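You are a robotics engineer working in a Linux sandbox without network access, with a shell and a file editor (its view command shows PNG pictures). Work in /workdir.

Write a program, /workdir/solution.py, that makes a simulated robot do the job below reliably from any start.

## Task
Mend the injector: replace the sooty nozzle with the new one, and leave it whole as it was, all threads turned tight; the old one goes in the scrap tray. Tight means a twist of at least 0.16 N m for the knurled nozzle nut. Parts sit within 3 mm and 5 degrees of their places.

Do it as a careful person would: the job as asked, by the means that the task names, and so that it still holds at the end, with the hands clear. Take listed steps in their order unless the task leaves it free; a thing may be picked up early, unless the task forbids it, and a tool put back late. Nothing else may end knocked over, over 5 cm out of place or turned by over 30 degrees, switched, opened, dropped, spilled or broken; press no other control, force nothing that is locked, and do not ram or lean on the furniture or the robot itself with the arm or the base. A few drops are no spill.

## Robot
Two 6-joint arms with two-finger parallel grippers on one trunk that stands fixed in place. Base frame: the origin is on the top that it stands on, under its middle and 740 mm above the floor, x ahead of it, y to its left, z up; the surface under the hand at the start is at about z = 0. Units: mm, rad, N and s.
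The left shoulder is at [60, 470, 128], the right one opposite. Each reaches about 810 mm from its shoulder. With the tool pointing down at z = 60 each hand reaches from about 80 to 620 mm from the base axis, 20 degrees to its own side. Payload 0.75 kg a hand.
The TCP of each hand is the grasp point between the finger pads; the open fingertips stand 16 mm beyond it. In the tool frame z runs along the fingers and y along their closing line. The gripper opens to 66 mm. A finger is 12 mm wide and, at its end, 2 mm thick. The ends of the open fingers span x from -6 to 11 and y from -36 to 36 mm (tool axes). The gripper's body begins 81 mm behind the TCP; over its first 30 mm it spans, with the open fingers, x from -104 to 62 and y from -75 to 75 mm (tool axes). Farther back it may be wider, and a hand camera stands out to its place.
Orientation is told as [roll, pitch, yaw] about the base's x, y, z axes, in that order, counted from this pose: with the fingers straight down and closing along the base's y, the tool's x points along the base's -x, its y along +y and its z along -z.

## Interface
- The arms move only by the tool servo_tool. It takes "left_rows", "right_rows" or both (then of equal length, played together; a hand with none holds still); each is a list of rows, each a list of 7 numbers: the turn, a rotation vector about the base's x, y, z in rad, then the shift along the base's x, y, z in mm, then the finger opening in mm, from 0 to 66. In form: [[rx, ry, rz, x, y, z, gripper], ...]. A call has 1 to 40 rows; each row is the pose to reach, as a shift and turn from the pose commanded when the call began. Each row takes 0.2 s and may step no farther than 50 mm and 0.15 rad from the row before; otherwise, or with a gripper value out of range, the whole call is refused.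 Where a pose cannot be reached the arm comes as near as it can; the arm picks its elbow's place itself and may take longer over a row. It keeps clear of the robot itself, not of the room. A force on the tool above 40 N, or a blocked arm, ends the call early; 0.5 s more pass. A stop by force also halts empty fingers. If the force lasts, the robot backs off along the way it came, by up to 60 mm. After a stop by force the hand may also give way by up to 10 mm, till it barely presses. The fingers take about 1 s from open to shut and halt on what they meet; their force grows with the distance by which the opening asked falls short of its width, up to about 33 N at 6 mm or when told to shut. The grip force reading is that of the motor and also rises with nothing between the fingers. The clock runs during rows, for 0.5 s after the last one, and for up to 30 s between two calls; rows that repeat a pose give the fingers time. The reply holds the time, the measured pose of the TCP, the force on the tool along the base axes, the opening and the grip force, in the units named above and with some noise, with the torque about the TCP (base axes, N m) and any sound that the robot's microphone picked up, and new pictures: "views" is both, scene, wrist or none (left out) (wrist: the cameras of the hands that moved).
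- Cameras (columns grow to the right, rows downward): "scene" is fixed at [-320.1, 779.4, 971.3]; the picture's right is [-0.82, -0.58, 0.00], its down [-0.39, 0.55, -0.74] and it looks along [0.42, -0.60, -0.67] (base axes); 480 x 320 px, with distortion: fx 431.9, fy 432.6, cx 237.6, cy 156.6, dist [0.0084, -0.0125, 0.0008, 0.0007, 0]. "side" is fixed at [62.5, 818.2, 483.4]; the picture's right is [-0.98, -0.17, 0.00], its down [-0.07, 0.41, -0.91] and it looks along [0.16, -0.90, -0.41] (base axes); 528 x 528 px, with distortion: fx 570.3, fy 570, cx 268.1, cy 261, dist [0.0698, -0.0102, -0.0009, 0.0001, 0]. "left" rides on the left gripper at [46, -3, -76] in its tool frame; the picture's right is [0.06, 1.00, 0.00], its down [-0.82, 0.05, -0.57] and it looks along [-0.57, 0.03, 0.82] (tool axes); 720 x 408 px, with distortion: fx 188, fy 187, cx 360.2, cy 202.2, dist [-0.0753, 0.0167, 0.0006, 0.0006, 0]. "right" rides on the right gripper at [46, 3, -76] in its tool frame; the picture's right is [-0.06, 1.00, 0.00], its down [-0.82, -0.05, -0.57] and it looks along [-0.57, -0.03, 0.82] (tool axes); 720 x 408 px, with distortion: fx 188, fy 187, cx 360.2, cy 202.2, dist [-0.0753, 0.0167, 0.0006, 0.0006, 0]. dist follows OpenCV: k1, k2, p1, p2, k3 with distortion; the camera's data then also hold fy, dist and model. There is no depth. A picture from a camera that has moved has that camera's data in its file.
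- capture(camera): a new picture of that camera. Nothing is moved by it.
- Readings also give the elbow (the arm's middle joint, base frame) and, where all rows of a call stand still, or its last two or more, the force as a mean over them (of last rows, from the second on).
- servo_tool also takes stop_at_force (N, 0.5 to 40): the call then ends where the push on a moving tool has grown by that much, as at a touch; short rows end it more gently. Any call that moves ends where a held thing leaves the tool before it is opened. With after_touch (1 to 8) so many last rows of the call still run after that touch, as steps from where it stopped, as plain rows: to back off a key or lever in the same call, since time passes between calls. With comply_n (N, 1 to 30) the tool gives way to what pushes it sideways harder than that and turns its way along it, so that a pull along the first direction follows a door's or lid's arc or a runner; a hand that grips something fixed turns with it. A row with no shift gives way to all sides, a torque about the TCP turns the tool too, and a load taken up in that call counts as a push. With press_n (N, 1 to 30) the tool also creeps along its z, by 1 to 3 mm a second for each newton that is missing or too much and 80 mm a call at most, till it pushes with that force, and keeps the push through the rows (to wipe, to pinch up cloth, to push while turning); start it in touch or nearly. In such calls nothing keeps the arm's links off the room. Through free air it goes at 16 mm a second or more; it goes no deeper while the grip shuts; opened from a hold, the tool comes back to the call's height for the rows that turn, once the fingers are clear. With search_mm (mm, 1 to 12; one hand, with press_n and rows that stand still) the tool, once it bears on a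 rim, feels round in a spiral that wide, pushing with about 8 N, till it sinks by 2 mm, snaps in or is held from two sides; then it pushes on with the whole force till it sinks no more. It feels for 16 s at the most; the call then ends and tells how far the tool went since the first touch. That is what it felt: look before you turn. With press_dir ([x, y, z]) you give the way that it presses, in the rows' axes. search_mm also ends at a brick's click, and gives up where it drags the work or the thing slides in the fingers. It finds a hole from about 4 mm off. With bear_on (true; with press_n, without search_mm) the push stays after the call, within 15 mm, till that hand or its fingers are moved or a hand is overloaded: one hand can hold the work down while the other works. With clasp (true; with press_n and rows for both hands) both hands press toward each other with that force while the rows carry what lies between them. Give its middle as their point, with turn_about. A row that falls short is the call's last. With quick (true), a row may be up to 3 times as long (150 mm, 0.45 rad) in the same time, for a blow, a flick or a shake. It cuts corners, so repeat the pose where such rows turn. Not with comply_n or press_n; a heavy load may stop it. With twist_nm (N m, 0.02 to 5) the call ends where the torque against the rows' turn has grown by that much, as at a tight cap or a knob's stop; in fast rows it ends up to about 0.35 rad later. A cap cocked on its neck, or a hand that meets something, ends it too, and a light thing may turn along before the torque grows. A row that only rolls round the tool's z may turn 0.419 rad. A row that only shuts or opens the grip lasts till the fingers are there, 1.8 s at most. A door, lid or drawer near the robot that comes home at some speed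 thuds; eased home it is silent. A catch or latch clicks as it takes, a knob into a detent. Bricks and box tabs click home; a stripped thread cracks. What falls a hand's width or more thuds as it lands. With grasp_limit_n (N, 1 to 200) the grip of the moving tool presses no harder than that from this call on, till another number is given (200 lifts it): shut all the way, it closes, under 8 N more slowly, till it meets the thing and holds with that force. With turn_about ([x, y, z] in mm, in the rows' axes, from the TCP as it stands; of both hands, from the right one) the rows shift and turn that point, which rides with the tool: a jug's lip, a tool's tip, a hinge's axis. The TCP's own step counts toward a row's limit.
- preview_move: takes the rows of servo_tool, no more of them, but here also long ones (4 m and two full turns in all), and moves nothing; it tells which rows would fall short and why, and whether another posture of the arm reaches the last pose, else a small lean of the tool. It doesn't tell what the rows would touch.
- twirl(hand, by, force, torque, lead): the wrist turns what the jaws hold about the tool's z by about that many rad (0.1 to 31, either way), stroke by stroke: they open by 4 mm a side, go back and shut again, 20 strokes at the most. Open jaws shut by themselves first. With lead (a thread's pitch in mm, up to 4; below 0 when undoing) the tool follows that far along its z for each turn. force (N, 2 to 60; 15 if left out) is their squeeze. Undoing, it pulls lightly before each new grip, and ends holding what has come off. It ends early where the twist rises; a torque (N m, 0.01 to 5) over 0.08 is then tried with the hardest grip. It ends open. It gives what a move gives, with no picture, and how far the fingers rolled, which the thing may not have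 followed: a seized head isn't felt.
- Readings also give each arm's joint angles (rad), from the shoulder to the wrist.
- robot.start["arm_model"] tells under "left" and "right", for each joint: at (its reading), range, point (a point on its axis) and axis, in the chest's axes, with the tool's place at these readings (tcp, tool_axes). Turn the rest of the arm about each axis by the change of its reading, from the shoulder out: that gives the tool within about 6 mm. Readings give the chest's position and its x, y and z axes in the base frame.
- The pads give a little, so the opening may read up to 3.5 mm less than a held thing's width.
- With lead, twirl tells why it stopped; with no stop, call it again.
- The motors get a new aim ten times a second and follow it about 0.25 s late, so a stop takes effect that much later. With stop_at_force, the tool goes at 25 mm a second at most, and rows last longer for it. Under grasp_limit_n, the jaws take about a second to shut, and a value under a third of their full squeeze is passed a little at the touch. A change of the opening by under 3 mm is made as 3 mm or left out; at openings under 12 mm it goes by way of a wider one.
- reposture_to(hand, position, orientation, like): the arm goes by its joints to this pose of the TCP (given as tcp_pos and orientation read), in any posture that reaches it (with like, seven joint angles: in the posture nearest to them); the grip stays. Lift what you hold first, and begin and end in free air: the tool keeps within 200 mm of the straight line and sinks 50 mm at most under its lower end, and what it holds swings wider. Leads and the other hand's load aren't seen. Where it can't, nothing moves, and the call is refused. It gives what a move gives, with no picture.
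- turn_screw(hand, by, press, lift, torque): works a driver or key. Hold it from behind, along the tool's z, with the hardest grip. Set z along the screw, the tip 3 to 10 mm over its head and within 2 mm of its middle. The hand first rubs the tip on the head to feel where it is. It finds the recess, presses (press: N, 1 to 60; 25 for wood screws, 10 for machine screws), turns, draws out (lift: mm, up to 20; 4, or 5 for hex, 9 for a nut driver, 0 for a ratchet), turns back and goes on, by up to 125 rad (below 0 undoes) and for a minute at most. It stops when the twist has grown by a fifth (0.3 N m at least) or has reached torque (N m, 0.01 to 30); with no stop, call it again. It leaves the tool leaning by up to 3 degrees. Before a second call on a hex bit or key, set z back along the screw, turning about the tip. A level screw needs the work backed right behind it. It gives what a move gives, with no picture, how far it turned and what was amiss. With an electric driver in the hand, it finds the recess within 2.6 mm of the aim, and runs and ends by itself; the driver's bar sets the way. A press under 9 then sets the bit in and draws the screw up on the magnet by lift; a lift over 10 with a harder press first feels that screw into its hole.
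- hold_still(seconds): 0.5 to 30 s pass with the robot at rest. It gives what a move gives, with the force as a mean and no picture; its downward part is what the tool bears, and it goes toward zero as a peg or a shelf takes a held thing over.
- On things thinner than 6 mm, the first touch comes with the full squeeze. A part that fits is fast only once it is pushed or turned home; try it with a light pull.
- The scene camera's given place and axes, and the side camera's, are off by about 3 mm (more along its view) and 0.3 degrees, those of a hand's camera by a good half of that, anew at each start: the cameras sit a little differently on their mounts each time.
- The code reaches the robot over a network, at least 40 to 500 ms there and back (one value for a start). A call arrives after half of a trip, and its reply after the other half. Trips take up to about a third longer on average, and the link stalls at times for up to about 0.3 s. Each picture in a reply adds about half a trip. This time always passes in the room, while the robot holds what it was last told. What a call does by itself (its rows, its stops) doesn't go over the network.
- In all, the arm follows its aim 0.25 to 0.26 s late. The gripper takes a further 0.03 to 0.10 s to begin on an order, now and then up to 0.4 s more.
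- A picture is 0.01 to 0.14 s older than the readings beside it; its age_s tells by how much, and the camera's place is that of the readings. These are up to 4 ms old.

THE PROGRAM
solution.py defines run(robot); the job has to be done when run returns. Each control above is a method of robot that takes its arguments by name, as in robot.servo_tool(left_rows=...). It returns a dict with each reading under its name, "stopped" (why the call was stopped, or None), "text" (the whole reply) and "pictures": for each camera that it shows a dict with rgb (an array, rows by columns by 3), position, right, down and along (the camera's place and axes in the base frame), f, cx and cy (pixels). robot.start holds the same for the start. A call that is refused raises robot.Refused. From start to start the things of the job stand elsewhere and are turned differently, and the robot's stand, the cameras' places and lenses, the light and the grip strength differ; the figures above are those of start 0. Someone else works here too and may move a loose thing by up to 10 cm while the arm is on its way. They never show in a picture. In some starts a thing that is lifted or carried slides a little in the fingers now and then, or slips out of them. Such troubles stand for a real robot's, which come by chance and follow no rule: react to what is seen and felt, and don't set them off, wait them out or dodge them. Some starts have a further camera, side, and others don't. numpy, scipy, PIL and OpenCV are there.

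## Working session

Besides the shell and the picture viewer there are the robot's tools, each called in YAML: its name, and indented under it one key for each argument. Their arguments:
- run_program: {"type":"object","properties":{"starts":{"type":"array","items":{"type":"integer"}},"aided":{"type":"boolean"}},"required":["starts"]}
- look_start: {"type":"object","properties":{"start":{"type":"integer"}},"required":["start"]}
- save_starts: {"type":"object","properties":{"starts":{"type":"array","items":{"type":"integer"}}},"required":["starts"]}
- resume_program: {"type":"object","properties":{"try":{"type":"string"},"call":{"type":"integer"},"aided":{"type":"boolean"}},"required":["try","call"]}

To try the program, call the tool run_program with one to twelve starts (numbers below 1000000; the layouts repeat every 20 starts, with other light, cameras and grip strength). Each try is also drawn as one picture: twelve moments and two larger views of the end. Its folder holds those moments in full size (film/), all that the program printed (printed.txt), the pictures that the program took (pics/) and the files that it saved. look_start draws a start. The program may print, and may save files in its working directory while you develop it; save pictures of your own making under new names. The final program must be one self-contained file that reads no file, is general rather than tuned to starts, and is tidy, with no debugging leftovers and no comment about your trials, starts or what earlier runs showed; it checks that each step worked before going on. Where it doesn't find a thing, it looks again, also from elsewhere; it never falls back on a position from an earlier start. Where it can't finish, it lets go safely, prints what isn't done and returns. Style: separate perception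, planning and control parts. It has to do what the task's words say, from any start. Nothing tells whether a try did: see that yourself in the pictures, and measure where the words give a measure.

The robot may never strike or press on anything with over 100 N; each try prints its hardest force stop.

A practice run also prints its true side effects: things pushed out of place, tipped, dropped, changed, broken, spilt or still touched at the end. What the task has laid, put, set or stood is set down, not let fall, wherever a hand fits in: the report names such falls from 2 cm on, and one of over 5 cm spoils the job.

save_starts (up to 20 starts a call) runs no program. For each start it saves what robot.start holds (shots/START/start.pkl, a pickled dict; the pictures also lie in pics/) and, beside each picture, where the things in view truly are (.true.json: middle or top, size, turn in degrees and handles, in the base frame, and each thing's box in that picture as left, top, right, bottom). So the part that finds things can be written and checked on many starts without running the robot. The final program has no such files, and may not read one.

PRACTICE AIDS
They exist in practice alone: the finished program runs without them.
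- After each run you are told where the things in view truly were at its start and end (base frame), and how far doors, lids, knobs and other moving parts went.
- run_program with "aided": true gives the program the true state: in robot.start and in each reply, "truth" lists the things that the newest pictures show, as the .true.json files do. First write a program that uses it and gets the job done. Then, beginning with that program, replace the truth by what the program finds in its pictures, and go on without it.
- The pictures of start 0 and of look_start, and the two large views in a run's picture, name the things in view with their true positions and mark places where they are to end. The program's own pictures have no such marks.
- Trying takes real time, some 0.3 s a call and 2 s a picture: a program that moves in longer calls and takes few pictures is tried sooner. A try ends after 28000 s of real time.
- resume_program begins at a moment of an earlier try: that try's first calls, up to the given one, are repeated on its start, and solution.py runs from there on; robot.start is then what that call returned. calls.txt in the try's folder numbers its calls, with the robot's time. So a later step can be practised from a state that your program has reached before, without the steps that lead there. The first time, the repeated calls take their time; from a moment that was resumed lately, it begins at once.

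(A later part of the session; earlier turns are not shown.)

```bash
cd /workdir && cat src/6*.py
```

```text
# --------------------------------------------------------------------------
# Planning: room, stances and routes
# --------------------------------------------------------------------------

PAD_Z = 10.0  # where along the tool's z the pads take hold
MARGINS = (0, 8, 16, 28)
COLLIDING = 90  # the crowding of points that break all margins
GRIP_ANGLES = np.radians(np.arange(-180, 180, 10))
MOST_LEAN = np.radians(52)
MOST_LEAN_AT_INJECTOR = np.radians(32)

Plan = namedtuple("Plan", "cost arm axes goal")


def lattice(*ranges):
    return np.stack(np.meshgrid(*(np.linspace(*r) for r in ranges)), -1).reshape(-1, 3)


def tip_points(gap):
    """Points on the ends of the fingers, in the tool frame."""
    finger = np.r_[lattice((-3, 8, 2), (0, 3, 2), (16, 16, 1)), lattice((-11, 13, 3), (0, 12, 2), (0, -8, 2))]
    return np.r_[at_opening(finger, gap, -1), at_opening(finger, gap, 1)]


def body_points(gap):
    """Points round the rest of the gripper, in the tool frame."""
    finger = np.r_[lattice((-22, 18, 4), (0, 25, 3), (-20, -32, 2)), lattice((-33, 32, 6), (0, 42, 4), (-45, -45, 1))]
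    return np.r_[at_opening(finger, gap, -1), at_opening(finger, gap, 1),
                 lattice((-104, 62, 14), (-75, 75, 13), (-76, -76, 1)),
                 lattice((30, 50, 2), (-25, 25, 4), (-64, -64, 1)),
                 lattice((-104, 62, 2), (-75, 75, 7), (-111, -140, 2)),
                 lattice((-60, 60, 2), (-60, 60, 5), (-170, -240, 3))]


def grasp_pose(part, pose, axes):
    """The tool's pose, with these axes, that grips the part at this pose."""
    return Pose(axes, pose.apply(UP * part.grip_height) - axes @ [part.pad_x, 0, PAD_Z])


class Bench:
    """What is known of the things on the table."""

    def __init__(self):
        self.parts = self.spacer, self.sooty, self.new, self.nut, self.sleeve = make_parts()
        self.vise = self.tray = None
        self.whole = False  # whether the injector is still as it was found
        self.bare = self.covered = np.zeros(GRID.shape[:2], bool)

    def assume_whole(self):
        self.whole = True
        for part in (self.spacer, self.sooty, self.sleeve):
            part.pose = self.seat(part)
        self.nut.pose = self.vise.shifted(UP * NUT_HOME)

    def seat(self, part):
        return self.vise.shifted(UP * part.seat)

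    def over_injector(self, point):
        return point[2] > 60 and np.linalg.norm((point - self.vise.p)[:2]) < 10

    def on_injector(self, pose):
        return pose is not None and self.over_injector(pose.p)

    def in_tray(self, point):
        return self.tray is not None and (np.abs(self.tray.local(point)[:2]) < np.array(TRAY_SIZE) / 2 - 4).all()

    def stack(self):
        """The parts on the injector, the lowest first."""
        return [part for part in self.parts if self.on_injector(part.pose)]

    def floor(self, point):
        """The height of what a thing rests on at this point."""
        if (np.abs(self.vise.local(point)[:2]) < np.array(VISE_SIZE) / 2).all():
            return PLATE_HEIGHT
        return TRAY_FLOOR if self.in_tray(point) else 0.0

    def clearing(self, part, pose):
        """How far the hand must rise from its grip on the part to be clear, with the part or without it."""
        over = part.height - part.grip_height + 22
        return max(over, part.stations[0] - pose.p[2]) if self.on_injector(pose) else max(over, 36)

    def blockers(self, but=None):
        """The models of the known things with their poses, without the given model."""
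        things = [(VISE, self.vise), (TRAY, self.tray)] + [(part.model, part.pose) for part in self.parts]
        return [(model, pose) for model, pose in things if pose is not None and model is not but]

    def room(self, but=None, injector=True):
        """The free room over the table, without this part and, if asked, without the injector."""
        # What covers the table and is not known is taken to rise steeply, as a leaning card does.
        depth = cv2.distanceTransform(np.uint8(self.covered), cv2.DIST_L2, 3) * CELL
        heights = np.where(self.covered, np.minimum(3 * depth, 270), -100).astype(np.float32)
        floor = np.dstack([GRID, np.zeros(GRID.shape[:2])])

        def stand(inside, height):
            heights[inside] = np.maximum(heights[inside], height)

        def round_about(point, radius):
            return np.linalg.norm(GRID - point[:2], axis=-1) < radius + CELL / 2

        stand(round_about(np.zeros(2), 35), 900)
        if self.tray is not None:
            beyond = (np.abs(self.tray.local(floor)[..., :2]) - np.array(TRAY_SIZE) / 2).max(-1)
            stand(np.abs(beyond + 3) < 6, 25)
        if self.vise is not None:
            local = np.abs(self.vise.local(floor)[..., :2])
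            stand((local < [43, 59]).all(-1), 15)
            stand((local < [31, 31]).all(-1), 42)
            stand((local < [38, 9]).all(-1), 62)
            if injector:
                stand(round_about(self.vise.p, 13), 84)
        for part in self.parts:
            if part.pose is not None and part is not but and (injector or not self.on_injector(part.pose)):
                top = part.pose.apply(part.rims())[:, 2].max()
                for height in (0, part.height / 2, part.height):
                    stand(round_about(part.pose.apply(UP * height), part.radius), top)
        return Room(heights)


class Room:
    """A map of heights, grown by each of the margins."""

    def __init__(self, heights):
        self.layers = [cv2.dilate(heights, disc(margin)) + 0.6 * margin for margin in MARGINS]

    def crowding(self, points):
        """Nothing where all points keep the widest margin, and more for each margin that they break."""
        under = cells(points)
        shares = np.array([np.mean(points[..., 2] < np.maximum(layer[under], -2)) for layer in self.layers])
        return float((shares > 0) @ np.array([60, 25, 8, 2]) + 60 * shares.sum())


def stances(chain, pose, angle):
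    """The yaws and leans at which the fingers close level across a part at this pose, at this angle to its axis."""
    tip = angle_between(pose.axis, UP)
    if np.sin(tip) < 0.2:
        ways = [(chain.bearing(pose.p) + roll, np.pi * round(tip / np.pi)) for roll in np.arange(-2.6, 2.61, 0.2)]
    else:
        heading = np.arctan2(pose.axis[1], pose.axis[0])
        ways = [(heading, tip), (heading + np.pi, -tip)]
    return [(yaw, wrap(angle - tip)) for yaw, tip in ways]


class Site:
    """A pose at which a part is to be gripped or let go, with the room round it."""

    def __init__(self, bench, part, pose):
        self.part, self.pose, self.rise = part, pose, UP * bench.clearing(part, pose)
        self.room = bench.room(but=part, injector=not bench.on_injector(pose))
        self.most_lean = MOST_LEAN_AT_INJECTOR if bench.on_injector(pose) else MOST_LEAN
        self.tips, self.body = tip_points(part.opening), body_points(part.opening)

    def stance(self, chain, angle, limit=np.inf, leeway=0.0):
        """The cost and the tool's axes of the best grip at this angle from which the hand can also rise."""
        options = []
        for yaw, lean in stances(chain, self.pose, angle):
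            cost = 20 * abs(lean) + 30 * lean ** 2 + 1.5 * abs(wrap(yaw - chain.bearing(self.pose.p)))
            if abs(lean) < self.most_lean + leeway and cost < limit:
                grasp = grasp_pose(self.part, self.pose, tool_axes(yaw, lean))
                crowding = self.room.crowding(grasp.apply(self.body))
                if crowding < COLLIDING:
                    options.append((cost + crowding + 0.5 * self.room.crowding(grasp.apply(self.tips)), grasp))
        for cost, grasp in sorted(options, key=lambda option: option[0]):
            if cost < limit and all(chain.posture(pose) is not None for pose in (grasp, grasp.shifted(self.rise))):
                return cost, grasp.R
        return np.inf, None


def plan_carry(arms, start, end):
    """The best way to carry a part between two sites, with the first arm preferred, or None."""
    best = Plan(np.inf, None, None, end.pose)
    for rank, arm in enumerate(arms):
        for angle in sorted(GRIP_ANGLES, key=abs):
            first, axes = start.stance(arm.chain, angle, best.cost - 12 * rank)
            if axes is not None:
                cost = 12 * rank + first + end.stance(arm.chain, angle, best.cost - 12 * rank - first)[0]
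                best = Plan(cost, arm, axes, end.pose) if cost < best.cost else best
    return best if best.arm else None


def cheapest(plans):
    return min(filter(None, plans), key=lambda plan: plan.cost, default=None)


def rest_sites(bench, part):
    """Bare places round the vise where the part can stand, the nearest and roomiest first."""
    taken = ~bench.bare | (bench.room(but=part).layers[0] > 0)
    space = cv2.distanceTransform(np.uint8(~taken), cv2.DIST_L2, 5) * CELL
    options = []
    for radius in (105, 125, 150, 180, 220):
        for angle in np.arange(0, 2 * np.pi, np.pi / 12):
            point = bench.vise.p + radius * np.array([np.cos(angle), np.sin(angle), 0])
            if space[cells(point)] > 36 and not bench.in_tray(point):
                options.append((0.15 * radius + 0.3 * max(0, 70 - space[cells(point)]) - 0.02 * point[0], point))
    chosen = []
    for _, point in sorted(options, key=lambda option: option[0]):
        if all(np.linalg.norm(point - other) > 45 for other in chosen):
            chosen.append(point)
            yield Site(bench, part, part.resting(point))


def plan_aside(arm, bench, part):
    """The carry that stands the part on the table, or None."""
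    start = Site(bench, part, part.pose)
    plans = filter(None, (plan_carry([arm], start, rest) for rest in rest_sites(bench, part)))
    return cheapest(plan._replace(cost=plan.cost + 2 * rank) for rank, plan in enumerate(itertools.islice(plans, 4)))


def plan_step(arms, bench, part, goals):
    """The first carry toward one of the goals, or None.

    It ends on the table where the part must change hands, be stood up, or first be laid so that it can be stood up.
    """
    start, ends = Site(bench, part, part.pose), [Site(bench, part, goal) for goal in goals]
    plan = cheapest(plan_carry(arms, start, end) for end in ends)
    if plan is not None:
        return plan
    rests = (rest for rest in rest_sites(bench, part) if plan_carry(arms, rest, ends[0]))
    rests = list(itertools.islice(rests, 6))
    plan = cheapest(plan_carry(arms, start, rest) for rest in rests)
    for rest in rests:
        if plan is None:
            for site in (Site(bench, part, pose) for pose in part.lying(rest.pose.p, 12)):
                first, second = plan_carry(arms, start, site), plan_carry(arms, site, rest)
                if first and second:
                    plan = cheapest([plan, first._replace(cost=first.cost + second.cost)])
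    return plan


def plan_hover(arms, bench, part, pose):
    """An arm and a pose of its tool from which it has a close view of a part at this pose, or None."""
    site = Site(bench, part, pose.shifted(UP * bench.clearing(part, pose)))
    site.rise = 0
    plan = plan_carry(arms, site, site)
    return plan and (plan.arm, grasp_pose(part, site.pose, plan.axes))


def highest_over(chain, pose, height):
    """The joint angles for the pose raised to this height, or as near to it as the arm reaches."""
    for z in [*np.arange(height, pose.p[2], -8), pose.p[2]]:
        angles = chain.posture(Pose(pose.R, [*pose.p[:2], z]))
        if angles is not None:
            return angles
    return None


def plan_route(chain, angles, goal, points, room):
    """The lowest way up, over and down from these joint angles to the goal that has room for the points.

    Returns the poses between which the joints move evenly, or None.
    """
    start, best_cost, best = chain.place(angles)[0], np.inf, None
    for height in np.arange(max(min(start.p[2], goal.p[2]), 76), 340, 12):
        first, last = (highest_over(chain, pose, height) for pose in (start, goal))
        if last is None or 0.12 * height > best_cost:
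            break
        way = [chain.place(between)[0] for between in np.linspace(angles if first is None else first, last, 30)]
        cost = room.crowding(np.array([pose.apply(points) for pose in way])) + 0.12 * height
        if cost < best_cost:
            best_cost, best = cost, (way[0], way[-1])
    return best


def plan_view(chain, point, lean):
    """A pose for looking down on the point from high up, drawn toward the shoulder as far as the reach demands."""
    axes = tool_axes(0, lean)
    for share in np.arange(0, 1, 0.02):
        x, y = point[:2] + share * (chain.shoulder[:2] - point[:2])
        pose = Pose(axes, [np.clip(x - 10, 165, 270), y, 405] - axes @ chain.wrist)
        if chain.posture(pose) is not None:
            return pose
    return None
```

```bash
cd /workdir && cat src/70*.py
```

```text
# --------------------------------------------------------------------------
# Control: one arm
# --------------------------------------------------------------------------

ROW_TIME = 0.2
MOST_ROWS = 40
OPEN = 66.0


class Trouble(Exception):
    """A step that cannot be done."""


class Mishap(Trouble):
    """A step that has failed this time."""


class Play:
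    """How far each joint's command must lead it before it moves, learnt as it moves.

    Its state is each joint's sag, half of its play from friction, and the error
    in the commanded pose as it is kept here (a turn in the tool's axes, a shift).
    """

    def __init__(self):
        half = np.array([2.5, 17, 6, 4, 3.5, 3]) * 1e-3
        self.state = np.r_[np.array([0, -8, -6, 0, -4, 0]) * 1e-3, half]
        self.covariance = np.diag(np.r_[np.full(6, 0.008), 0.2 * half, np.full(3, 0.003), np.full(3, 2.0)] ** 2)

    def lead(self, ways):
        return self.state[:6] + ways * self.state[6:]

    def least_lead(self):
        return np.clip(0, self.lead(-1), self.lead(1))

    def blur(self, travel):
        self.covariance += np.diag(np.r_[np.full(6, 0.0005 + 0.01 * travel), np.full(6, 0.0002), np.zeros(6)] ** 2)

    def lose_aim(self):
        self.covariance[12:], self.covariance[:, 12:] = 0, 0
        self.covariance[12:, 12:] = spread(0.012, 4)

    def learn(self, ways, leads, noise, aim, jacobian):
        """Take in the leads that were found after a free move, and return the corrected aim."""
        in_base = np.eye(6)
        in_base[:3, :3] = aim.R
        effect = np.c_[np.eye(6), np.diag(ways), -np.linalg.pinv(jacobian, 1e-5) @ in_base]
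        shared = self.covariance @ effect.T
        surprise = leads - self.lead(ways)
        # A lead far beyond what friction explains comes from a touch, and teaches little.
        noise = np.where(surprise ** 2 > 25 * (np.diag(effect @ shared) + noise ** 2), np.abs(surprise), noise)
        gain = shared @ np.linalg.inv(effect @ shared + np.diag(noise ** 2))
        step = gain @ surprise
        self.covariance = symmetric(self.covariance - gain @ shared.T)
        self.state = np.clip(self.state + step[:12], np.repeat([-0.05, 0.001], 6), np.repeat([0.05, 0.04], 6))
        return aim.nudged(in_base @ step[12:])


class Truing:
    """Where the tool truly is for given joint readings, learnt from pictures of the vise.

    Its state is an offset for each joint, a shift of the base, and a small
    local rest that fades as the hand moves away.
    """

    LOCAL = np.r_[np.ones(3) * 0.005, np.ones(3) * 0.7]

    def __init__(self, chain):
        self.chain = chain
        self.state = np.zeros(14)
        self.covariance = np.diag(np.r_[np.ones(6) * 0.03, 7, 7, self.LOCAL] ** 2)

    def _rest(self):
        return self.state[8:] + np.r_[0, 0, 0, self.state[6:8], 0]

    def pose(self, angles):
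        return self.chain.place(angles + self.state[:6])[0].nudged(self._rest())

    def angles(self, pose, near):
        angles = self.chain.solve(pose.nudged(-self._rest()), near + self.state[:6])
        return None if angles is None else angles - self.state[:6]

    def fade(self, distance):
        keep = np.r_[np.ones(8), np.full(6, np.exp(-(distance + 2) / 150))]
        self.state *= keep
        self.covariance *= np.outer(keep, keep)
        self.covariance += np.diag(np.r_[np.zeros(8), self.LOCAL ** 2] * (1 - keep ** 2))

    def _effect(self, angles, point):
        """How a fixed thing at this point seems to move for each part of the state."""
        tool, jacobian = self.chain.place(angles + self.state[:6])
        carry = np.eye(6)
        carry[3:, :3] = -skew(point - tool.p)
        return -carry @ np.c_[jacobian, np.eye(6)[:, 3:5], np.eye(6)]

    def doubt(self, angles, point):
        """The covariance of where a fixed thing at this point seems to be."""
        effect = self._effect(angles, point)
        return effect @ self.covariance @ effect.T

    def level(self, angles, seen):
        """The pose on the table that explains best why a thing that stands there seems to be at this pose."""
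        flat, free = stood(seen), spread([0, 0, 1], [300, 300, 0])
        return flat.nudged(free @ np.linalg.solve(free + self.doubt(angles, seen.p), flat.motion_to(seen)))

    def learn(self, angles, known, fit, doubt):
        """Take in the fit of a thing whose pose is known, made with this doubt."""
        gain = self.covariance @ self._effect(angles, known.p).T @ np.linalg.inv(doubt)
        self.state += gain @ known.motion_to(fit.pose)
        self.covariance = symmetric(self.covariance - gain @ (doubt - fit.covariance) @ gain.T)


class Arm:
    """One arm with its gripper and camera. Poses are true ones, not the motors' readings."""

    def __init__(self, robot, hand):
        self.robot, self.hand = robot, hand
        self.chain = Chain(robot.start, hand)
        self.truing, self.play = Truing(self.chain), Play()
        self.reading, self.grip, self.trued = None, OPEN, False
        self.load = None
        self.hold = self.first_hold = None  # the load's pose in the tool frame, now and when it was gripped
        self._take(robot.start)
        self.lose_aim()
        self.mount = self.reading.inverse() @ View.given_pose(robot.start["pictures"][hand])
        self.mount_doubt = spread(0.004, 2.5)
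        self.true_mount(self.view_of(robot.start["pictures"][hand]))

    def _take(self, reply):
        self.reply = reply
        reading = Pose(Rotation.from_euler("xyz", reply[self.hand + "_orientation"]).as_matrix() @ TOOL_DOWN,
                       reply[self.hand + "_tcp_pos"])
        if self.reading is not None:
            self.truing.fade(np.linalg.norm(self.reading.motion_to(reading) * LEVER))
        coarse = np.array(reply[self.hand + "_joint angles"], float)[JOINTS] * self.chain.signs
        fine = self.chain.solve(reading, coarse)
        self.reading, self.angles = reading, coarse if fine is None else fine
        self.gap = reply[self.hand + "_finger_gap"]
        return reply

    @property
    def pose(self):
        return self.truing.pose(self.angles)

    @property
    def load_pose(self):
        return self.pose @ self.hold

    @property
    def grip_angle(self):
        """The angle between the fingers and the load's axis."""
        return float(np.arctan2(-self.hold.axis[0], -self.hold.axis[2]))

    def placing(self, goal, axes):
        """The tool's pose, with about these axes, that brings its load to the goal."""
        axes = turn_between(axes @ self.hold.axis, goal.axis) @ axes
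        return Pose(axes, goal.p - axes @ self.hold.p)

    def _leads(self):
        aimed = self.chain.solve(self.aim, self.angles)
        return self.play.lead(np.zeros(6)) if aimed is None else aimed - self.angles

    def _send(self, aims, **options):
        for first in range(0, len(aims), MOST_ROWS):
            batch = aims[first:first + MOST_ROWS]
            rows = [[*map(float, self.aim.motion_to(aim)), float(self.grip)] for aim in batch]
            reply = self._take(self.robot.servo_tool(**{self.hand + "_rows": rows}, **options))
            self.aim = batch[-1]
            if reply["stopped"]:
                self.lose_aim()
                break
        if self.load is not None and self.gap < self.load.width - 5:
            part, self.load.pose, self.load = self.load, self.load_pose, None
            part.forget()
            raise Mishap(f"the {part.name} is not in the fingers")
        return reply

    def lose_aim(self):
        """A call that is stopped leaves the measured pose as the commanded one."""
        self.aim = self.chain.place(self.angles + self.play.least_lead())[0]
        self.play.lose_aim()

    def _learn(self, ways, noise, travel):
        self.play.blur(travel)
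        self.aim = self.play.learn(ways, self._leads(), noise, self.aim, self.chain.place(self.angles)[1])

    def _drive(self, path, learn=True):
        """Run through these joint angles, one a row, taking up the play of each joint that turns round."""
        start = angles = self.angles
        leads, ways, aims = self._leads(), np.zeros(6), []
        for k, goal in enumerate(path):
            ahead = path[min(k + 2, len(path) - 1)] - angles
            moving = np.abs(ahead) > 0.0007
            ways = np.where(moving, np.sign(ahead), ways)
            leads = np.where(moving, self.play.lead(ways), leads)
            if k == 0 and len(path) > 1:
                aims.append(self.chain.place(angles + leads)[0])
            angles = np.where(moving, goal, angles)
            aims.append(self.chain.place(angles + leads)[0])
        reply = self._send(split_rows(self.aim, aims) + aims[-1:])
        if learn and not reply["stopped"]:
            self._learn(ways, np.where(ways, 0.0025, 1), np.abs(self.angles - start)[:5].max())
        return not reply["stopped"]

    def _angles_for(self, pose, near):
        angles = self.truing.angles(pose, near)
        if angles is None:
            raise Mishap(f"the {self.hand} hand cannot reach {np.round(pose.p)}")
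        return angles

    def move(self, target, speed=100.0):
        """Go straight to the pose."""
        start = self.pose
        motion = start.motion_to(target)
        path = [self.angles]
        for share in easing(motion, speed):
            path.append(self._angles_for(start.nudged(share * motion), path[-1]))
        if not self._drive(path[1:]):
            raise Mishap(f"the {self.hand} hand met something")

    def swing(self, target, speed):
        """Go to the pose with all joints moving evenly."""
        posture = self.chain.posture(target)
        goal = self._angles_for(target, self.angles if posture is None else posture)
        motion = self.pose.motion_to(target)
        motion[:3] = UP * np.abs(goal - self.angles).max()
        if not self._drive([self.angles + share * (goal - self.angles) for share in easing(motion, speed)]):
            raise Mishap(f"the {self.hand} hand met something")

    def travel(self, target, room, opening=None):
        """Go to the pose over whatever stands in the way; empty fingers take the opening once they are up."""
        load = []
        if self.load is not None:
            load, opening = [self.hold.apply(self.load.rims()) + UP * sag for sag in (0, 10)], None
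        gap = max(self.gap, opening or 0)
        points = np.concatenate([tip_points(gap), body_points(gap), *load])
        route = plan_route(self.chain, self.chain.solve(self.pose, self.angles), target, points, room)
        if route is None:
            raise Mishap(f"the {self.hand} hand has no way to {np.round(target.p)}")
        if route[0].p[2] > self.pose.p[2] + 3:
            self.move(route[0])
        self.grip = opening or self.grip
        self.swing(route[1], 110 if load else 160)
        if route[1].p[2] > target.p[2] + 1:
            self.move(target)

    def _miss(self, target, point):
        """How far a point that rides with the tool is from its place at the target, with the joints' effect on it."""
        pose, jacobian = self.pose, self.chain.place(self.angles + self.truing.state[:6])[1]
        jacobian[3:] -= skew(pose.R @ point) @ jacobian[:3]
        return np.r_[pose.motion_to(target)[:3], target.apply(point) - pose.apply(point)], jacobian

    def _correct(self, miss, jacobian, weights, learn=True):
        """One small step against the miss. What is too fine for the large joints is left to the wrist."""
        miss, jacobian = miss * weights, jacobian * weights[:, None]
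        step = np.linalg.lstsq(jacobian, miss, rcond=None)[0]
        used = np.abs(step) > [0.0012, 0.004, 0.004, 0.004, 0, 0.01]
        step[:] = 0
        step[used] = np.linalg.lstsq(jacobian[:, used], miss, rcond=None)[0]
        self._drive([self.angles + step], learn)

    def settle(self, target, point=(0, 0, PAD_Z), tolerance=0.7, height_weight=0.35):
        """Correct the pose till the point is within the tolerance of its place."""
        weights = np.array([40, 40, 10, 1, 1, height_weight])
        for _ in range(10):
            miss, jacobian = self._miss(target, point)
            if np.linalg.norm(miss * weights) < tolerance:
                break
            self._correct(miss, jacobian, weights)

    def slide(self, target, point, step, slack=0.0):
        """Go up or down to the pose in steps that keep the point in line.

        False if something stops the hand; within the slack of the end it gives way sooner.
        """
        weights, stalls = np.array([60, 60, 10, 1, 1, 1]), 0
        way = np.sign(self._miss(target, point)[0][5])
        for _ in range(60):
            miss, jacobian = self._miss(target, point)
            left = way * miss[5]
            if left < 1:
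                return True
            miss[5] = way * (min(step, left + 1) if stalls == 0 else 3 + 2.5 * (stalls - 1))
            self._correct(miss, jacobian, weights, learn=False)
            stalls = stalls + 1 if left - way * self._miss(target, point)[0][5] < 0.6 else 0
            if stalls == (2 if left < slack else 4):
                break
        return False

    def roll(self, angle, rise=0.0, rate=0.4, learn=False, **options):
        """Turn the wrist by the angle with the other joints at ease. False if the call was stopped."""
        raised = self._angles_for(self.pose.shifted(UP * rise), self.angles)
        start = self.angles + self.play.lead(np.zeros(6))
        change = raised - self.angles + np.eye(6)[5] * angle
        count = int(abs(angle) / rate) + 1
        aims = [self.chain.place(start + change * k / count)[0] for k in range(count + 1)]
        reply = self._send(split_rows(self.aim, aims[:1]) + aims[1:] + aims[-1:], **options)
        if learn and not reply["stopped"]:
            self._learn(np.eye(6)[5] * np.sign(angle), self.play.state[6:], 0)
        return not reply["stopped"]

    def wring(self, angle):
        """Command the wrist further round by the angle. Returns the torque on the tool, anticlockwise from above."""
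        reply = self._send([self.aim.nudged(np.r_[-self.aim.axis * angle, 0, 0, 0])])
        return float(-self.reading.axis @ reply[self.hand + "_torque"])

    def mean_twist(self):
        return float(np.mean([self.wring(0) for _ in range(3)]))

        self.grip = min(opening, OPEN)
        self._send([self.aim] * 2)

    def grasp(self, part):
        """Shut the fingers on the part, which they draw to their middle."""
        hold = self.pose.inverse() @ part.pose
        axes = turn_between(hold.axis, hold.axis * [1, 0, 1]) @ hold.R
        gripped = hold.apply(UP * part.grip_height) * [1, 0, 1]
        self.hold = self.first_hold = Pose(axes, gripped - axes[:, 2] * part.grip_height)
        self.load = part
        self.set_grip(0)

    def let_go(self, opening):
        self.roll(0)
        self.load = None
        self.set_grip(opening)

    def look(self):
        return self.view_of(self.robot.capture(camera=self.hand)["pictures"][self.hand])

    def view_of(self, picture):
        view = View(picture, self.pose @ self.mount)
        mask_fingers(view, self.pose, self.gap)
        return view

    def true_mount(self, view):
        """Learn how the camera sits on the hand from where the empty fingers show."""
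        own = copy.copy(view)
        own.pose, own.free, own.blockers = self.mount, np.ones_like(view.free), []
        fit = search(own, fingers(self.gap), Pose(), self.mount_doubt, 2)
        if fit.support > 0.5:
            self.mount = fit.pose.inverse() @ self.mount
            self.mount_doubt = fit.covariance + spread(0.0002, 0.03)
            view.pose = self.pose @ self.mount

    def true_on(self, view, model, known):
        """Learn where the hand truly is from a thing of known pose, and move the view there."""
        doubt = self.truing.doubt(self.angles, known.p)
        fit = search(view, model, known, doubt)
        if fit.support < 0.5 or fit.count < 40:
            return False
        self.truing.learn(self.angles, known, fit, doubt)
        view.pose = self.pose @ self.mount
        return True

    def true_hold(self, view):
        """Learn how the load lies in the fingers."""
        fit = fit_held(view, self.load, self.pose @ self.first_hold, self.pose.R[:, 1])
        if fit is not None:
            self.hold = self.pose.inverse() @ fit.pose
        self.load.pose = self.load_pose


def easing(motion, speed):
    """The shares of a motion, one a row, that ease in and out at this speed."""
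    length = max(np.linalg.norm(motion[3:]), 250 * np.linalg.norm(motion[:3]))
    count = int(1.25 * length / (speed * ROW_TIME)) + 1
    steps = np.arange(1, count + 1) / count
    return steps - np.sin(2 * np.pi * steps) / (8 * np.pi)


def split_rows(start, aims):
    """The aims with others put between them where a step would be too long for a row."""
    rows = []
    for aim in aims:
        motion = start.motion_to(aim)
        count = int(max(np.linalg.norm(motion[:3]) / 0.145, np.linalg.norm(motion[3:]) / 48)) + 1
        rows += [start.nudged(motion * k / count) for k in range(1, count + 1)]
        start = aim
    return rows
```

```bash
cd /workdir && cat src/75*.py src/80*.py
```

```text
# --------------------------------------------------------------------------
# Control: looking round
# --------------------------------------------------------------------------

VIEW_LEANS = np.radians([0, -18, 18, 34])
VIEW_POINTS = np.array([(230.0, 0.0), (220.0, 170.0), (220.0, -170.0)])
PARKING = np.array([250.0, 400.0, 320.0])


class Crew:
    """The two arms and the cameras. One arm works at a time while the other waits aside."""

    def __init__(self, robot, bench):
        self.robot, self.bench = robot, bench
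        self.arms = [Arm(robot, hand) for hand in ("left", "right")]
        self.parked = []
        self.room_cameras = {name: None for name in ("scene", "side") if name in robot.start["pictures"]}

    def nearest(self, point):
        return min(self.arms, key=lambda arm: np.linalg.norm(point[:2] - arm.chain.shoulder[:2]))

    def park(self, arm):
        if arm not in self.parked:
            place = PARKING * [1, np.sign(arm.chain.shoulder[1]), 1]
            arm.travel(Pose(TOOL_DOWN, place), self.bench.room())
            self.parked.append(arm)

    def clear_for(self, arm):
        self.park(*(other for other in self.arms if other is not arm))
        self.parked = [other for other in self.parked if other is not arm]

    def call(self, arm):
        """Make this arm the working one, and have it learn where it truly is."""
        self.clear_for(arm)
        if not arm.trued:
            self.overview(arm, self.bench.vise.p)
            arm.trued = True

    def vise_model(self, view):
        """The model to true a view on; the view is told what else stands in the way."""
        bench = self.bench
        view.blockers = [] if bench.whole else bench.blockers(but=VISE)
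        return VISE + STACK if bench.whole else VISE

    def look(self, arm):
        """A view from the hand, with the hand trued on the vise and its load found in the fingers."""
        bench, view = self.bench, arm.look()
        if arm.load is not None:
            arm.load.pose = arm.load_pose
        elif arm.gap > OPEN - 3:
            arm.true_mount(view)
        arm.true_on(view, self.vise_model(view), bench.vise)
        if arm.load is not None:
            view.blockers = bench.blockers(but=arm.load.model)
            arm.true_hold(view)
        view.blockers = bench.blockers()
        return view

    def room_view(self, name, pictures=None):
        """A view from a camera in the room, which is trued on the vise when that first shows."""
        view = View((pictures or self.robot.capture(camera=name)["pictures"])[name], self.room_cameras[name])
        if self.room_cameras[name] is None and self.bench.vise is not None:
            fit = search(view, self.vise_model(view), self.bench.vise, spread([0.005, 0.005, 0.015], 8))
            if fit.support > 0.6:
                self.room_cameras[name] = view.pose = self.bench.vise @ fit.pose.inverse() @ view.pose
        view.blockers = self.bench.blockers()
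        return view

    def room_views(self, pictures=None):
        return [self.room_view(name, pictures) for name in self.room_cameras]

    def overview(self, arm, point):
        """Views of all round the point from high above."""
        views = []
        for lean in VIEW_LEANS:
            arm.travel(plan_view(arm.chain, point, lean), self.bench.room(), OPEN)
            views.append(self.look(arm))
        return views

    def rounds(self, arm, point):
        """Sets of views for a search: with this arm round the point first, then from elsewhere."""
        for arm, centre in [(arm, point)] + [(self.nearest(centre), centre) for centre in VIEW_POINTS]:
            self.call(arm)
            yield self.overview(arm, centre) + self.room_views()

    def vise_sightings(self):
        """Fits of the vise to the first pictures, best first, and then to new ones from elsewhere."""
        pictures = self.robot.start["pictures"]
        views = self.room_views(pictures) + [arm.view_of(pictures[arm.hand]) for arm in self.arms]
        yield from sorted(filter(None, map(find_vise, views)), key=lambda fit: -fit.merit)
        for centre in VIEW_POINTS:
            arm = self.nearest(centre)
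            self.clear_for(arm)
            arm.travel(plan_view(arm.chain, centre - [50, 0], 0).shifted(UP * 10), self.bench.room())
            yield from filter(None, map(find_vise, [arm.look(), *self.room_views()]))

    def find_vise(self):
        """Find the vise, and fix its place from close by with the hand that is to work at it."""
        for sighting in self.vise_sightings():
            arm = self.nearest(sighting.pose.p)
            self.clear_for(arm)
            arm.travel(plan_view(arm.chain, sighting.pose.p - [20, 0, 0], 0), self.bench.room())
            view = arm.look()
            arm.true_mount(view)
            doubt = arm.truing.doubt(arm.angles, sighting.pose.p) + spread([0.01, 0.01, 0.03], [8, 8, 1])
            fit = fit_vise(view, stood(sighting.pose), doubt, 4)
            if fit.support > 0.6 and fit.count > 100:
                self.bench.vise = arm.truing.level(arm.angles, fit.pose)
                self.arms.sort(key=lambda other: other is not arm)
                return
        raise Trouble("the injector was not found")

    def survey(self):
        """Find the injector, the tray, the free room and the new nozzle."""
        bench = self.bench
        self.find_vise()
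        bench.assume_whole()
        arm = self.arms[0]
        above = [self.room_view("scene", self.robot.start["pictures"])] + self.overview(arm, bench.vise.p)
        arm.trued = True
        around = self.room_views()
        self.find_tray(itertools.chain([above + around], self.rounds(arm, bench.vise.p)))
        for view in above + around:
            view.blockers = bench.blockers()
        bench.bare, bench.covered = chart_table(above + around[:1])
        self.find(bench.new, itertools.chain([above[1:] + around], self.rounds(arm, bench.vise.p)))

    def find_tray(self, rounds):
        for views in rounds:
            for view in views:
                view.blockers = self.bench.blockers(but=TRAY)
            fits = list(filter(None, map(find_tray, views)))
            if fits:
                self.bench.tray = stood(max(fits, key=lambda fit: fit.merit).pose)
                return
        raise Trouble("the scrap tray was not found")

    def follow_tray(self, arm):
        """Bring the tray's pose up to date with the hand that is over it. False if it had to be sought."""
        bench, view = self.bench, self.look(arm)
        view.blockers = bench.blockers(but=TRAY)
        fit = fit_tray(view, bench.tray, 4)
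        if fit is None:
            self.find_tray(self.rounds(arm, bench.tray.p))
        else:
            bench.tray = stood(fit.pose)
        return fit is not None

    def hover(self, part, pose):
        """A close view of the place of this pose, or None if no hand gets there."""
        plan = plan_hover(self.arms, self.bench, part, pose)
        if plan is None:
            return None
        arm, target = plan
        self.call(arm)
        arm.travel(target, self.bench.room(), OPEN)
        return self.look(arm)

    def find(self, part, rounds):
        """Search the table for the part, and make sure of it from close by."""
        bench, tried = self.bench, []
        for views in rounds:
            for sighting in sight_part(views, part, bench.covered, bench.floor)[:4]:
                point = part.middle(sighting.pose)
                point[2] = bench.floor(point)
                if sum(np.linalg.norm(point - other) < 15 for other in tried) < 2:
                    tried.append(point)
                    view = self.hover(part, part.resting(point))
                    part.pose = view and identify(view, part, point)
                    if part.pose is not None:
                        return
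        raise Trouble(f"the {part.name} was not found")

    def spot(self, view, part, shift):
        """Find the part close to where it is thought to be."""
        view.blockers = self.bench.blockers(but=part.model)
        pose = confirm(view, part, part.pose, shift)
        if pose is None:
            part.forget()
            raise Mishap(f"the {part.name} is not in its place")
        part.pose = pose

    def visit(self, part):
        view = self.hover(part, part.pose)
        if view is not None:
            self.spot(view, part, 1.5)

    def recover(self, part):
        """Find a lost part: back on the injector if it was lost there, or else on the table."""
        bench = self.bench
        place = bench.vise.p if part.last_place is None else part.last_place
        if bench.over_injector(place):
            view = self.hover(part, bench.seat(part))
            poses = [bench.seat(part)] + [bench.vise.shifted(UP * NUT_HOME)] * (part is bench.nut)
            part.pose = view and next(filter(None, (confirm(view, part, pose, 1.5, 0.55) for pose in poses)), None)
        if part.pose is None:
            working = min(self.arms, key=lambda arm: arm in self.parked)
            self.find(part, self.rounds(working, place))


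# --------------------------------------------------------------------------
# Control: carrying parts
# --------------------------------------------------------------------------

TRIES = 5
TABLE_STATIONS = (34, 9)


class Carrier:
    """Takes parts up and sets them down, with a look at each stage."""

    def __init__(self, crew):
        self.crew, self.bench = crew, crew.bench

    def carry(self, part, plan):
        if plan is None:
            raise Trouble(f"no hand can carry the {part.name}")
        self.pick(plan.arm, part, plan.axes)
        self.place(plan.arm, plan.goal)

    def put_aside(self, part):
        self.carry(part, plan_aside(self.crew.arms[0], self.bench, part))

    def put_on(self, part):
        self.carry(part, plan_step(self.crew.arms, self.bench, part, [self.bench.seat(part)]))

    def put_in_tray(self, part):
        floor = self.bench.tray.apply(UP * TRAY_FLOOR)
        goals = [part.resting(floor)] + ([] if part.pose.axis[2] > 0.7 else part.lying(floor, 8))
        self.carry(part, plan_step(self.crew.arms, self.bench, part, goals))

    def empty_hands(self):
        for arm in self.crew.arms:
            if arm.load is not None:
                self.set_down(arm)
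            elif arm.grip == 0:
                arm.set_grip(arm.gap + 24)

    def set_down(self, arm):
        """Stand or lay the load on the table wherever that can be done."""
        part = arm.load
        if self.bench.on_injector(arm.load_pose):
            self.lift(arm)
        for rest in rest_sites(self.bench, part):
            for goal in (rest.pose, *part.lying(rest.pose.p, 8)):
                if Site(self.bench, part, goal).stance(arm.chain, arm.grip_angle)[1] is not None:
                    return self.place(arm, goal)
        raise Trouble(f"there is no room for the {part.name}")

    def pick(self, arm, part, axes):
        bench, crew = self.bench, self.crew

        def grasp(rise=0.0):
            square = turn_between(axes[:, 1], axes[:, 1] - part.pose.axis * (axes[:, 1] @ part.pose.axis))
            return grasp_pose(part, part.pose, square @ axes).shifted(UP * rise)

        crew.call(arm)
        arm.travel(grasp(bench.clearing(part, part.pose)), bench.room(), part.opening)
        crew.spot(crew.look(arm), part, 4)
        arm.move(grasp(10), 50)
        crew.spot(crew.look(arm), part, 1.5)
        arm.slide(grasp(), (0, 0, PAD_Z), 6, 3)
        arm.settle(grasp())
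        crew.spot(crew.look(arm), part, 1.0)
        bench.whole = False
        arm.grasp(part)
        self.lift(arm)
        crew.look(arm)

    def lift(self, arm):
        part, pose = arm.load, arm.load_pose
        clear = arm.pose.shifted(UP * self.bench.clearing(part, pose))
        if not self.bench.on_injector(pose):
            arm.move(clear, 50)
        elif not arm.slide(clear, arm.hold.p, 9):
            self.crew.look(arm)
            self.release(arm)
            raise Mishap(f"the {part.name} does not come off")

    def release(self, arm):
        part = arm.load
        part.pose = settled(part, arm.load_pose)
        arm.let_go(part.opening)
        arm.move(arm.pose.shifted(UP * max(part.height - part.grip_height + 22, 34)), 50)

    def bring(self, arm, goal, rise):
        """Carry the load to this height over the goal. Returns the tool's axes there."""
        part = arm.load
        axes = Site(self.bench, part, goal).stance(arm.chain, arm.grip_angle, leeway=0.12)[1]
        if axes is None:
            raise Mishap(f"the {part.name} cannot be brought to its place")
        arm.travel(arm.placing(goal.shifted(UP * rise), axes), self.bench.room(but=part))
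        return axes

    def bring_over_tray(self, arm, goal, rise):
        """Carry the load over the tray, wherever that stands by now. Returns the tool's axes and the goal."""
        for _ in range(TRIES):
            axes, before = self.bring(arm, goal, rise), self.bench.tray.p
            still_there = self.crew.follow_tray(arm)
            goal = goal.shifted(self.bench.tray.p - before)
            if still_there:
                return axes, goal
        raise Mishap("the scrap tray does not show from close by")

    def place(self, arm, goal):
        bench, crew, part = self.bench, self.crew, arm.load
        fine = bench.on_injector(goal)
        rises = [height - goal.p[2] for height in part.stations] if fine else TABLE_STATIONS
        if bench.in_tray(goal.p):
            axes, goal = self.bring_over_tray(arm, goal, rises[0] + 10)
        else:
            axes = self.bring(arm, goal, rises[0])
        for _ in range(TRIES):
            for rise in rises:
                arm.move(arm.placing(goal.shifted(UP * rise), axes), 30)
                crew.look(arm)
                arm.settle(arm.placing(goal.shifted(UP * rise), axes), arm.hold.p, 0.7 if fine else 2.0)
            arm.slide(arm.placing(goal.shifted(UP * -3), axes), arm.hold.p, 6, 4.5)
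            crew.look(arm)
            if part.middle(arm.load_pose)[2] < part.middle(goal)[2] + (2.5 if fine else 5):
                self.release(arm)
                part.pose = part.pose.shifted(UP * (goal.p[2] - part.pose.p[2]))
                return crew.spot(crew.look(arm), part, 1.5)
            rises = rises[-1:]
        raise Mishap(f"the {part.name} does not go into its place")


# --------------------------------------------------------------------------
# Control: turning the nut
# --------------------------------------------------------------------------

STROKE = 5.4
LEAD = THREAD_PITCH / (2 * np.pi)
FREE_TURNS = THREAD_TURNS - 0.25
# Twists in N m, beyond the wrist's own friction. The lower mark has to be reached in two grips.
TIGHT, TIGHT_ENOUGH, BEARING = 0.22, 0.18, 0.06


class Turner:
    """Turns the nut stroke by stroke, with the wrist's axis along the injector's."""

    def __init__(self, crew):
        self.crew, self.bench, self.nut = crew, crew.bench, crew.bench.nut

    def over_nut(self, yaw):
        return grasp_pose(self.nut, self.nut.pose, tool_axes(yaw))

    def reach(self):
        """Set the open fingers round the nut. Returns the arm."""
        bench, arm = self.bench, self.crew.arms[0]
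        self.crew.call(arm)
        target = self.over_nut(arm.chain.bearing(bench.vise.p))
        arm.travel(Pose(target.R, [*target.p[:2], 175]), bench.room(), self.nut.opening)
        self.crew.look(arm)
        arm.move(target, 50)
        return arm

    def grip(self, arm, way):
        """Wind the wrist back against the way of the turn and take the nut."""
        arm.roll(-way * STROKE / 2 - arm.angles[5], learn=True)
        self.crew.look(arm)
        arm.settle(self.over_nut(yaw_of(arm.pose)))
        arm.grasp(self.nut)

    def let_go(self, arm, way):
        """Open the fingers, and reckon how far the stroke has moved the nut."""
        height = self.nut.pose.p[2] + (arm.angles[5] + way * STROKE / 2) * LEAD
        self.nut.pose = self.bench.vise.shifted(UP * np.clip(height, NUT_HOME, self.nut.seat))
        arm.let_go(self.nut.width + 13)

    def undo(self):
        """Turn the nut off its thread."""
        arm = self.reach()
        angle = (self.nut.seat - self.nut.pose.p[2]) / LEAD + np.pi / 2
        for _ in range(max(1, int(np.ceil(angle / STROKE)))):
            self.grip(arm, 1)
            arm.roll(STROKE, STROKE * LEAD)
            self.let_go(arm, 1)

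    def tighten(self):
        """Turn the nut tight. False if it has jammed short of its seat."""
        arm, best = self.reach(), 0.0
        friction = np.median([0.07, *(self.run_down(arm) if self.nut.pose.p[2] > self.nut.seat - 1 else [])])
        for _ in range(2 * THREAD_TURNS):
            self.grip(arm, -1)
            twist = self.wring(arm, max(friction, 0.06))
            self.let_go(arm, -1)
            if twist >= TIGHT or min(twist, best) >= TIGHT_ENOUGH:
                arm.move(arm.pose.shifted(UP * 45), 50)
                self.crew.spot(self.crew.look(arm), self.nut, 0.5)
                return self.nut.pose.p[2] < NUT_HOME + 2
            best = max(best, twist)
        raise Mishap("the nut does not get tight")

    def run_down(self, arm):
        """Turn the nut briskly to just short of its seat. Returns the twists that the free wrist needed."""
        count = int(np.ceil(2 * np.pi * FREE_TURNS / STROKE))
        angle, twists = 2 * np.pi * FREE_TURNS / count, []
        for stroke in range(count):
            self.grip(arm, -1)
            if stroke == 0:
                arm.slide(arm.pose.shifted(UP * -2), arm.hold.p, 2)
            arm.roll(-0.15)
            free = arm.roll(0.15 - angle, -angle * LEAD, 0.3, twist_nm=0.12)
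            twists += [arm.mean_twist()] if free else []
            self.let_go(arm, -1)
            if not free:
                break
        return twists

    def wring(self, arm, friction):
        """Turn in small steps till the twist is at the mark or a new grip is needed. Returns the twist."""
        start, twist, strained = arm.pose.p, 0.0, 0
        while (twist < TIGHT and strained < 16 and arm.angles[5] > -STROKE / 2
               and np.linalg.norm((arm.pose.p - start)[:2]) < 2.5):
            twist = arm.wring(-0.04 if twist > BEARING else -0.15) - friction
            if twist > BEARING:
                twist, strained = arm.mean_twist() - friction, strained + 1
        return twist


# --------------------------------------------------------------------------
# Control: the job
# --------------------------------------------------------------------------

MOST_STEPS, MOST_MISHAPS = 80, 14

Step = namedtuple("Step", "name done action")


class Job:
    """The repair. What has to be done next follows from where the parts were last seen."""

    def __init__(self, robot):
        self.bench = Bench()
        self.crew = Crew(robot, self.bench)
        self.carrier, self.turner = Carrier(self.crew), Turner(self.crew)
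        self.setbacks = (Mishap, robot.Refused)
        self.checked, self.tight = True, False

    def steps_left(self):
        bench, crew, carrier = self.bench, self.crew, self.carrier
        surveyed, on = bench.bare.any(), bench.stack()
        opened = surveyed and bench.sooty not in on
        scrapped = opened and bench.sooty.pose is not None and bench.in_tray(bench.sooty.middle(bench.sooty.pose))

        def take_off(part, action):
            return Step(f"take the {part.name} off", opened or surveyed and part not in on, action)

        def put_on(part):
            return Step(f"put the {part.name} on", opened and part in on, partial(carrier.put_on, part))

        steps = [Step("empty the hands", all(arm.grip > 0 for arm in crew.arms), carrier.empty_hands),
                 Step("find the injector and the scrap tray", surveyed, crew.survey),
                 *(Step(f"find the {part.name}", part.pose is not None or not surveyed, partial(crew.recover, part))
                   for part in bench.parts),
                 Step("look the injector over", self.checked, self.check_injector),
                 take_off(bench.sleeve, partial(carrier.put_aside, bench.sleeve)),
                 take_off(bench.nut, self.take_nut_off),
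                 Step("put the sooty nozzle in the scrap tray", scrapped, self.scrap_nozzle),
                 put_on(bench.spacer), put_on(bench.new), put_on(bench.nut),
                 Step("turn the nut tight", self.tight, self.tighten_nut),
                 put_on(bench.sleeve)]
        return [step for step in steps if not step.done]

    def work(self):
        mishaps = 0
        for _ in range(MOST_STEPS):
            steps = self.steps_left()
            if not steps:
                return
            try:
                steps[0].action()
            except self.setbacks as mishap:
                print(f"While trying to {steps[0].name}: {mishap}.")
                self.checked, mishaps = False, mishaps + 1
                if mishaps > MOST_MISHAPS:
                    break
        raise Trouble("too much has gone wrong")

    def check_injector(self):
        for part in self.bench.stack()[-1:]:
            self.crew.visit(part)
        self.checked = True

    def take_nut_off(self):
        self.turner.undo()
        self.carrier.put_aside(self.bench.nut)

    def scrap_nozzle(self):
        self.carrier.put_in_tray(self.bench.sooty)
        self.checked = False

    def tighten_nut(self):
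        self.tight = self.turner.tighten()
        if not self.tight:
            self.take_nut_off()

    def withdraw(self):
        """Set down what is still held and take both hands clear."""
        for action in (self.carrier.empty_hands, *(partial(self.crew.park, arm) for arm in self.crew.arms)):
            try:
                action()
            except (Trouble, *self.setbacks) as trouble:
                print(f"While taking the hands clear: {trouble}.")


def run(robot):
    job = Job(robot)
    try:
        job.work()
        print("The injector is mended, and the sooty nozzle is in the scrap tray.")
    except Trouble as trouble:
        print(f"Stopped, as {trouble}. Not done: " + "; ".join(step.name for step in job.steps_left()) + ".")
    finally:
        job.withdraw()
```

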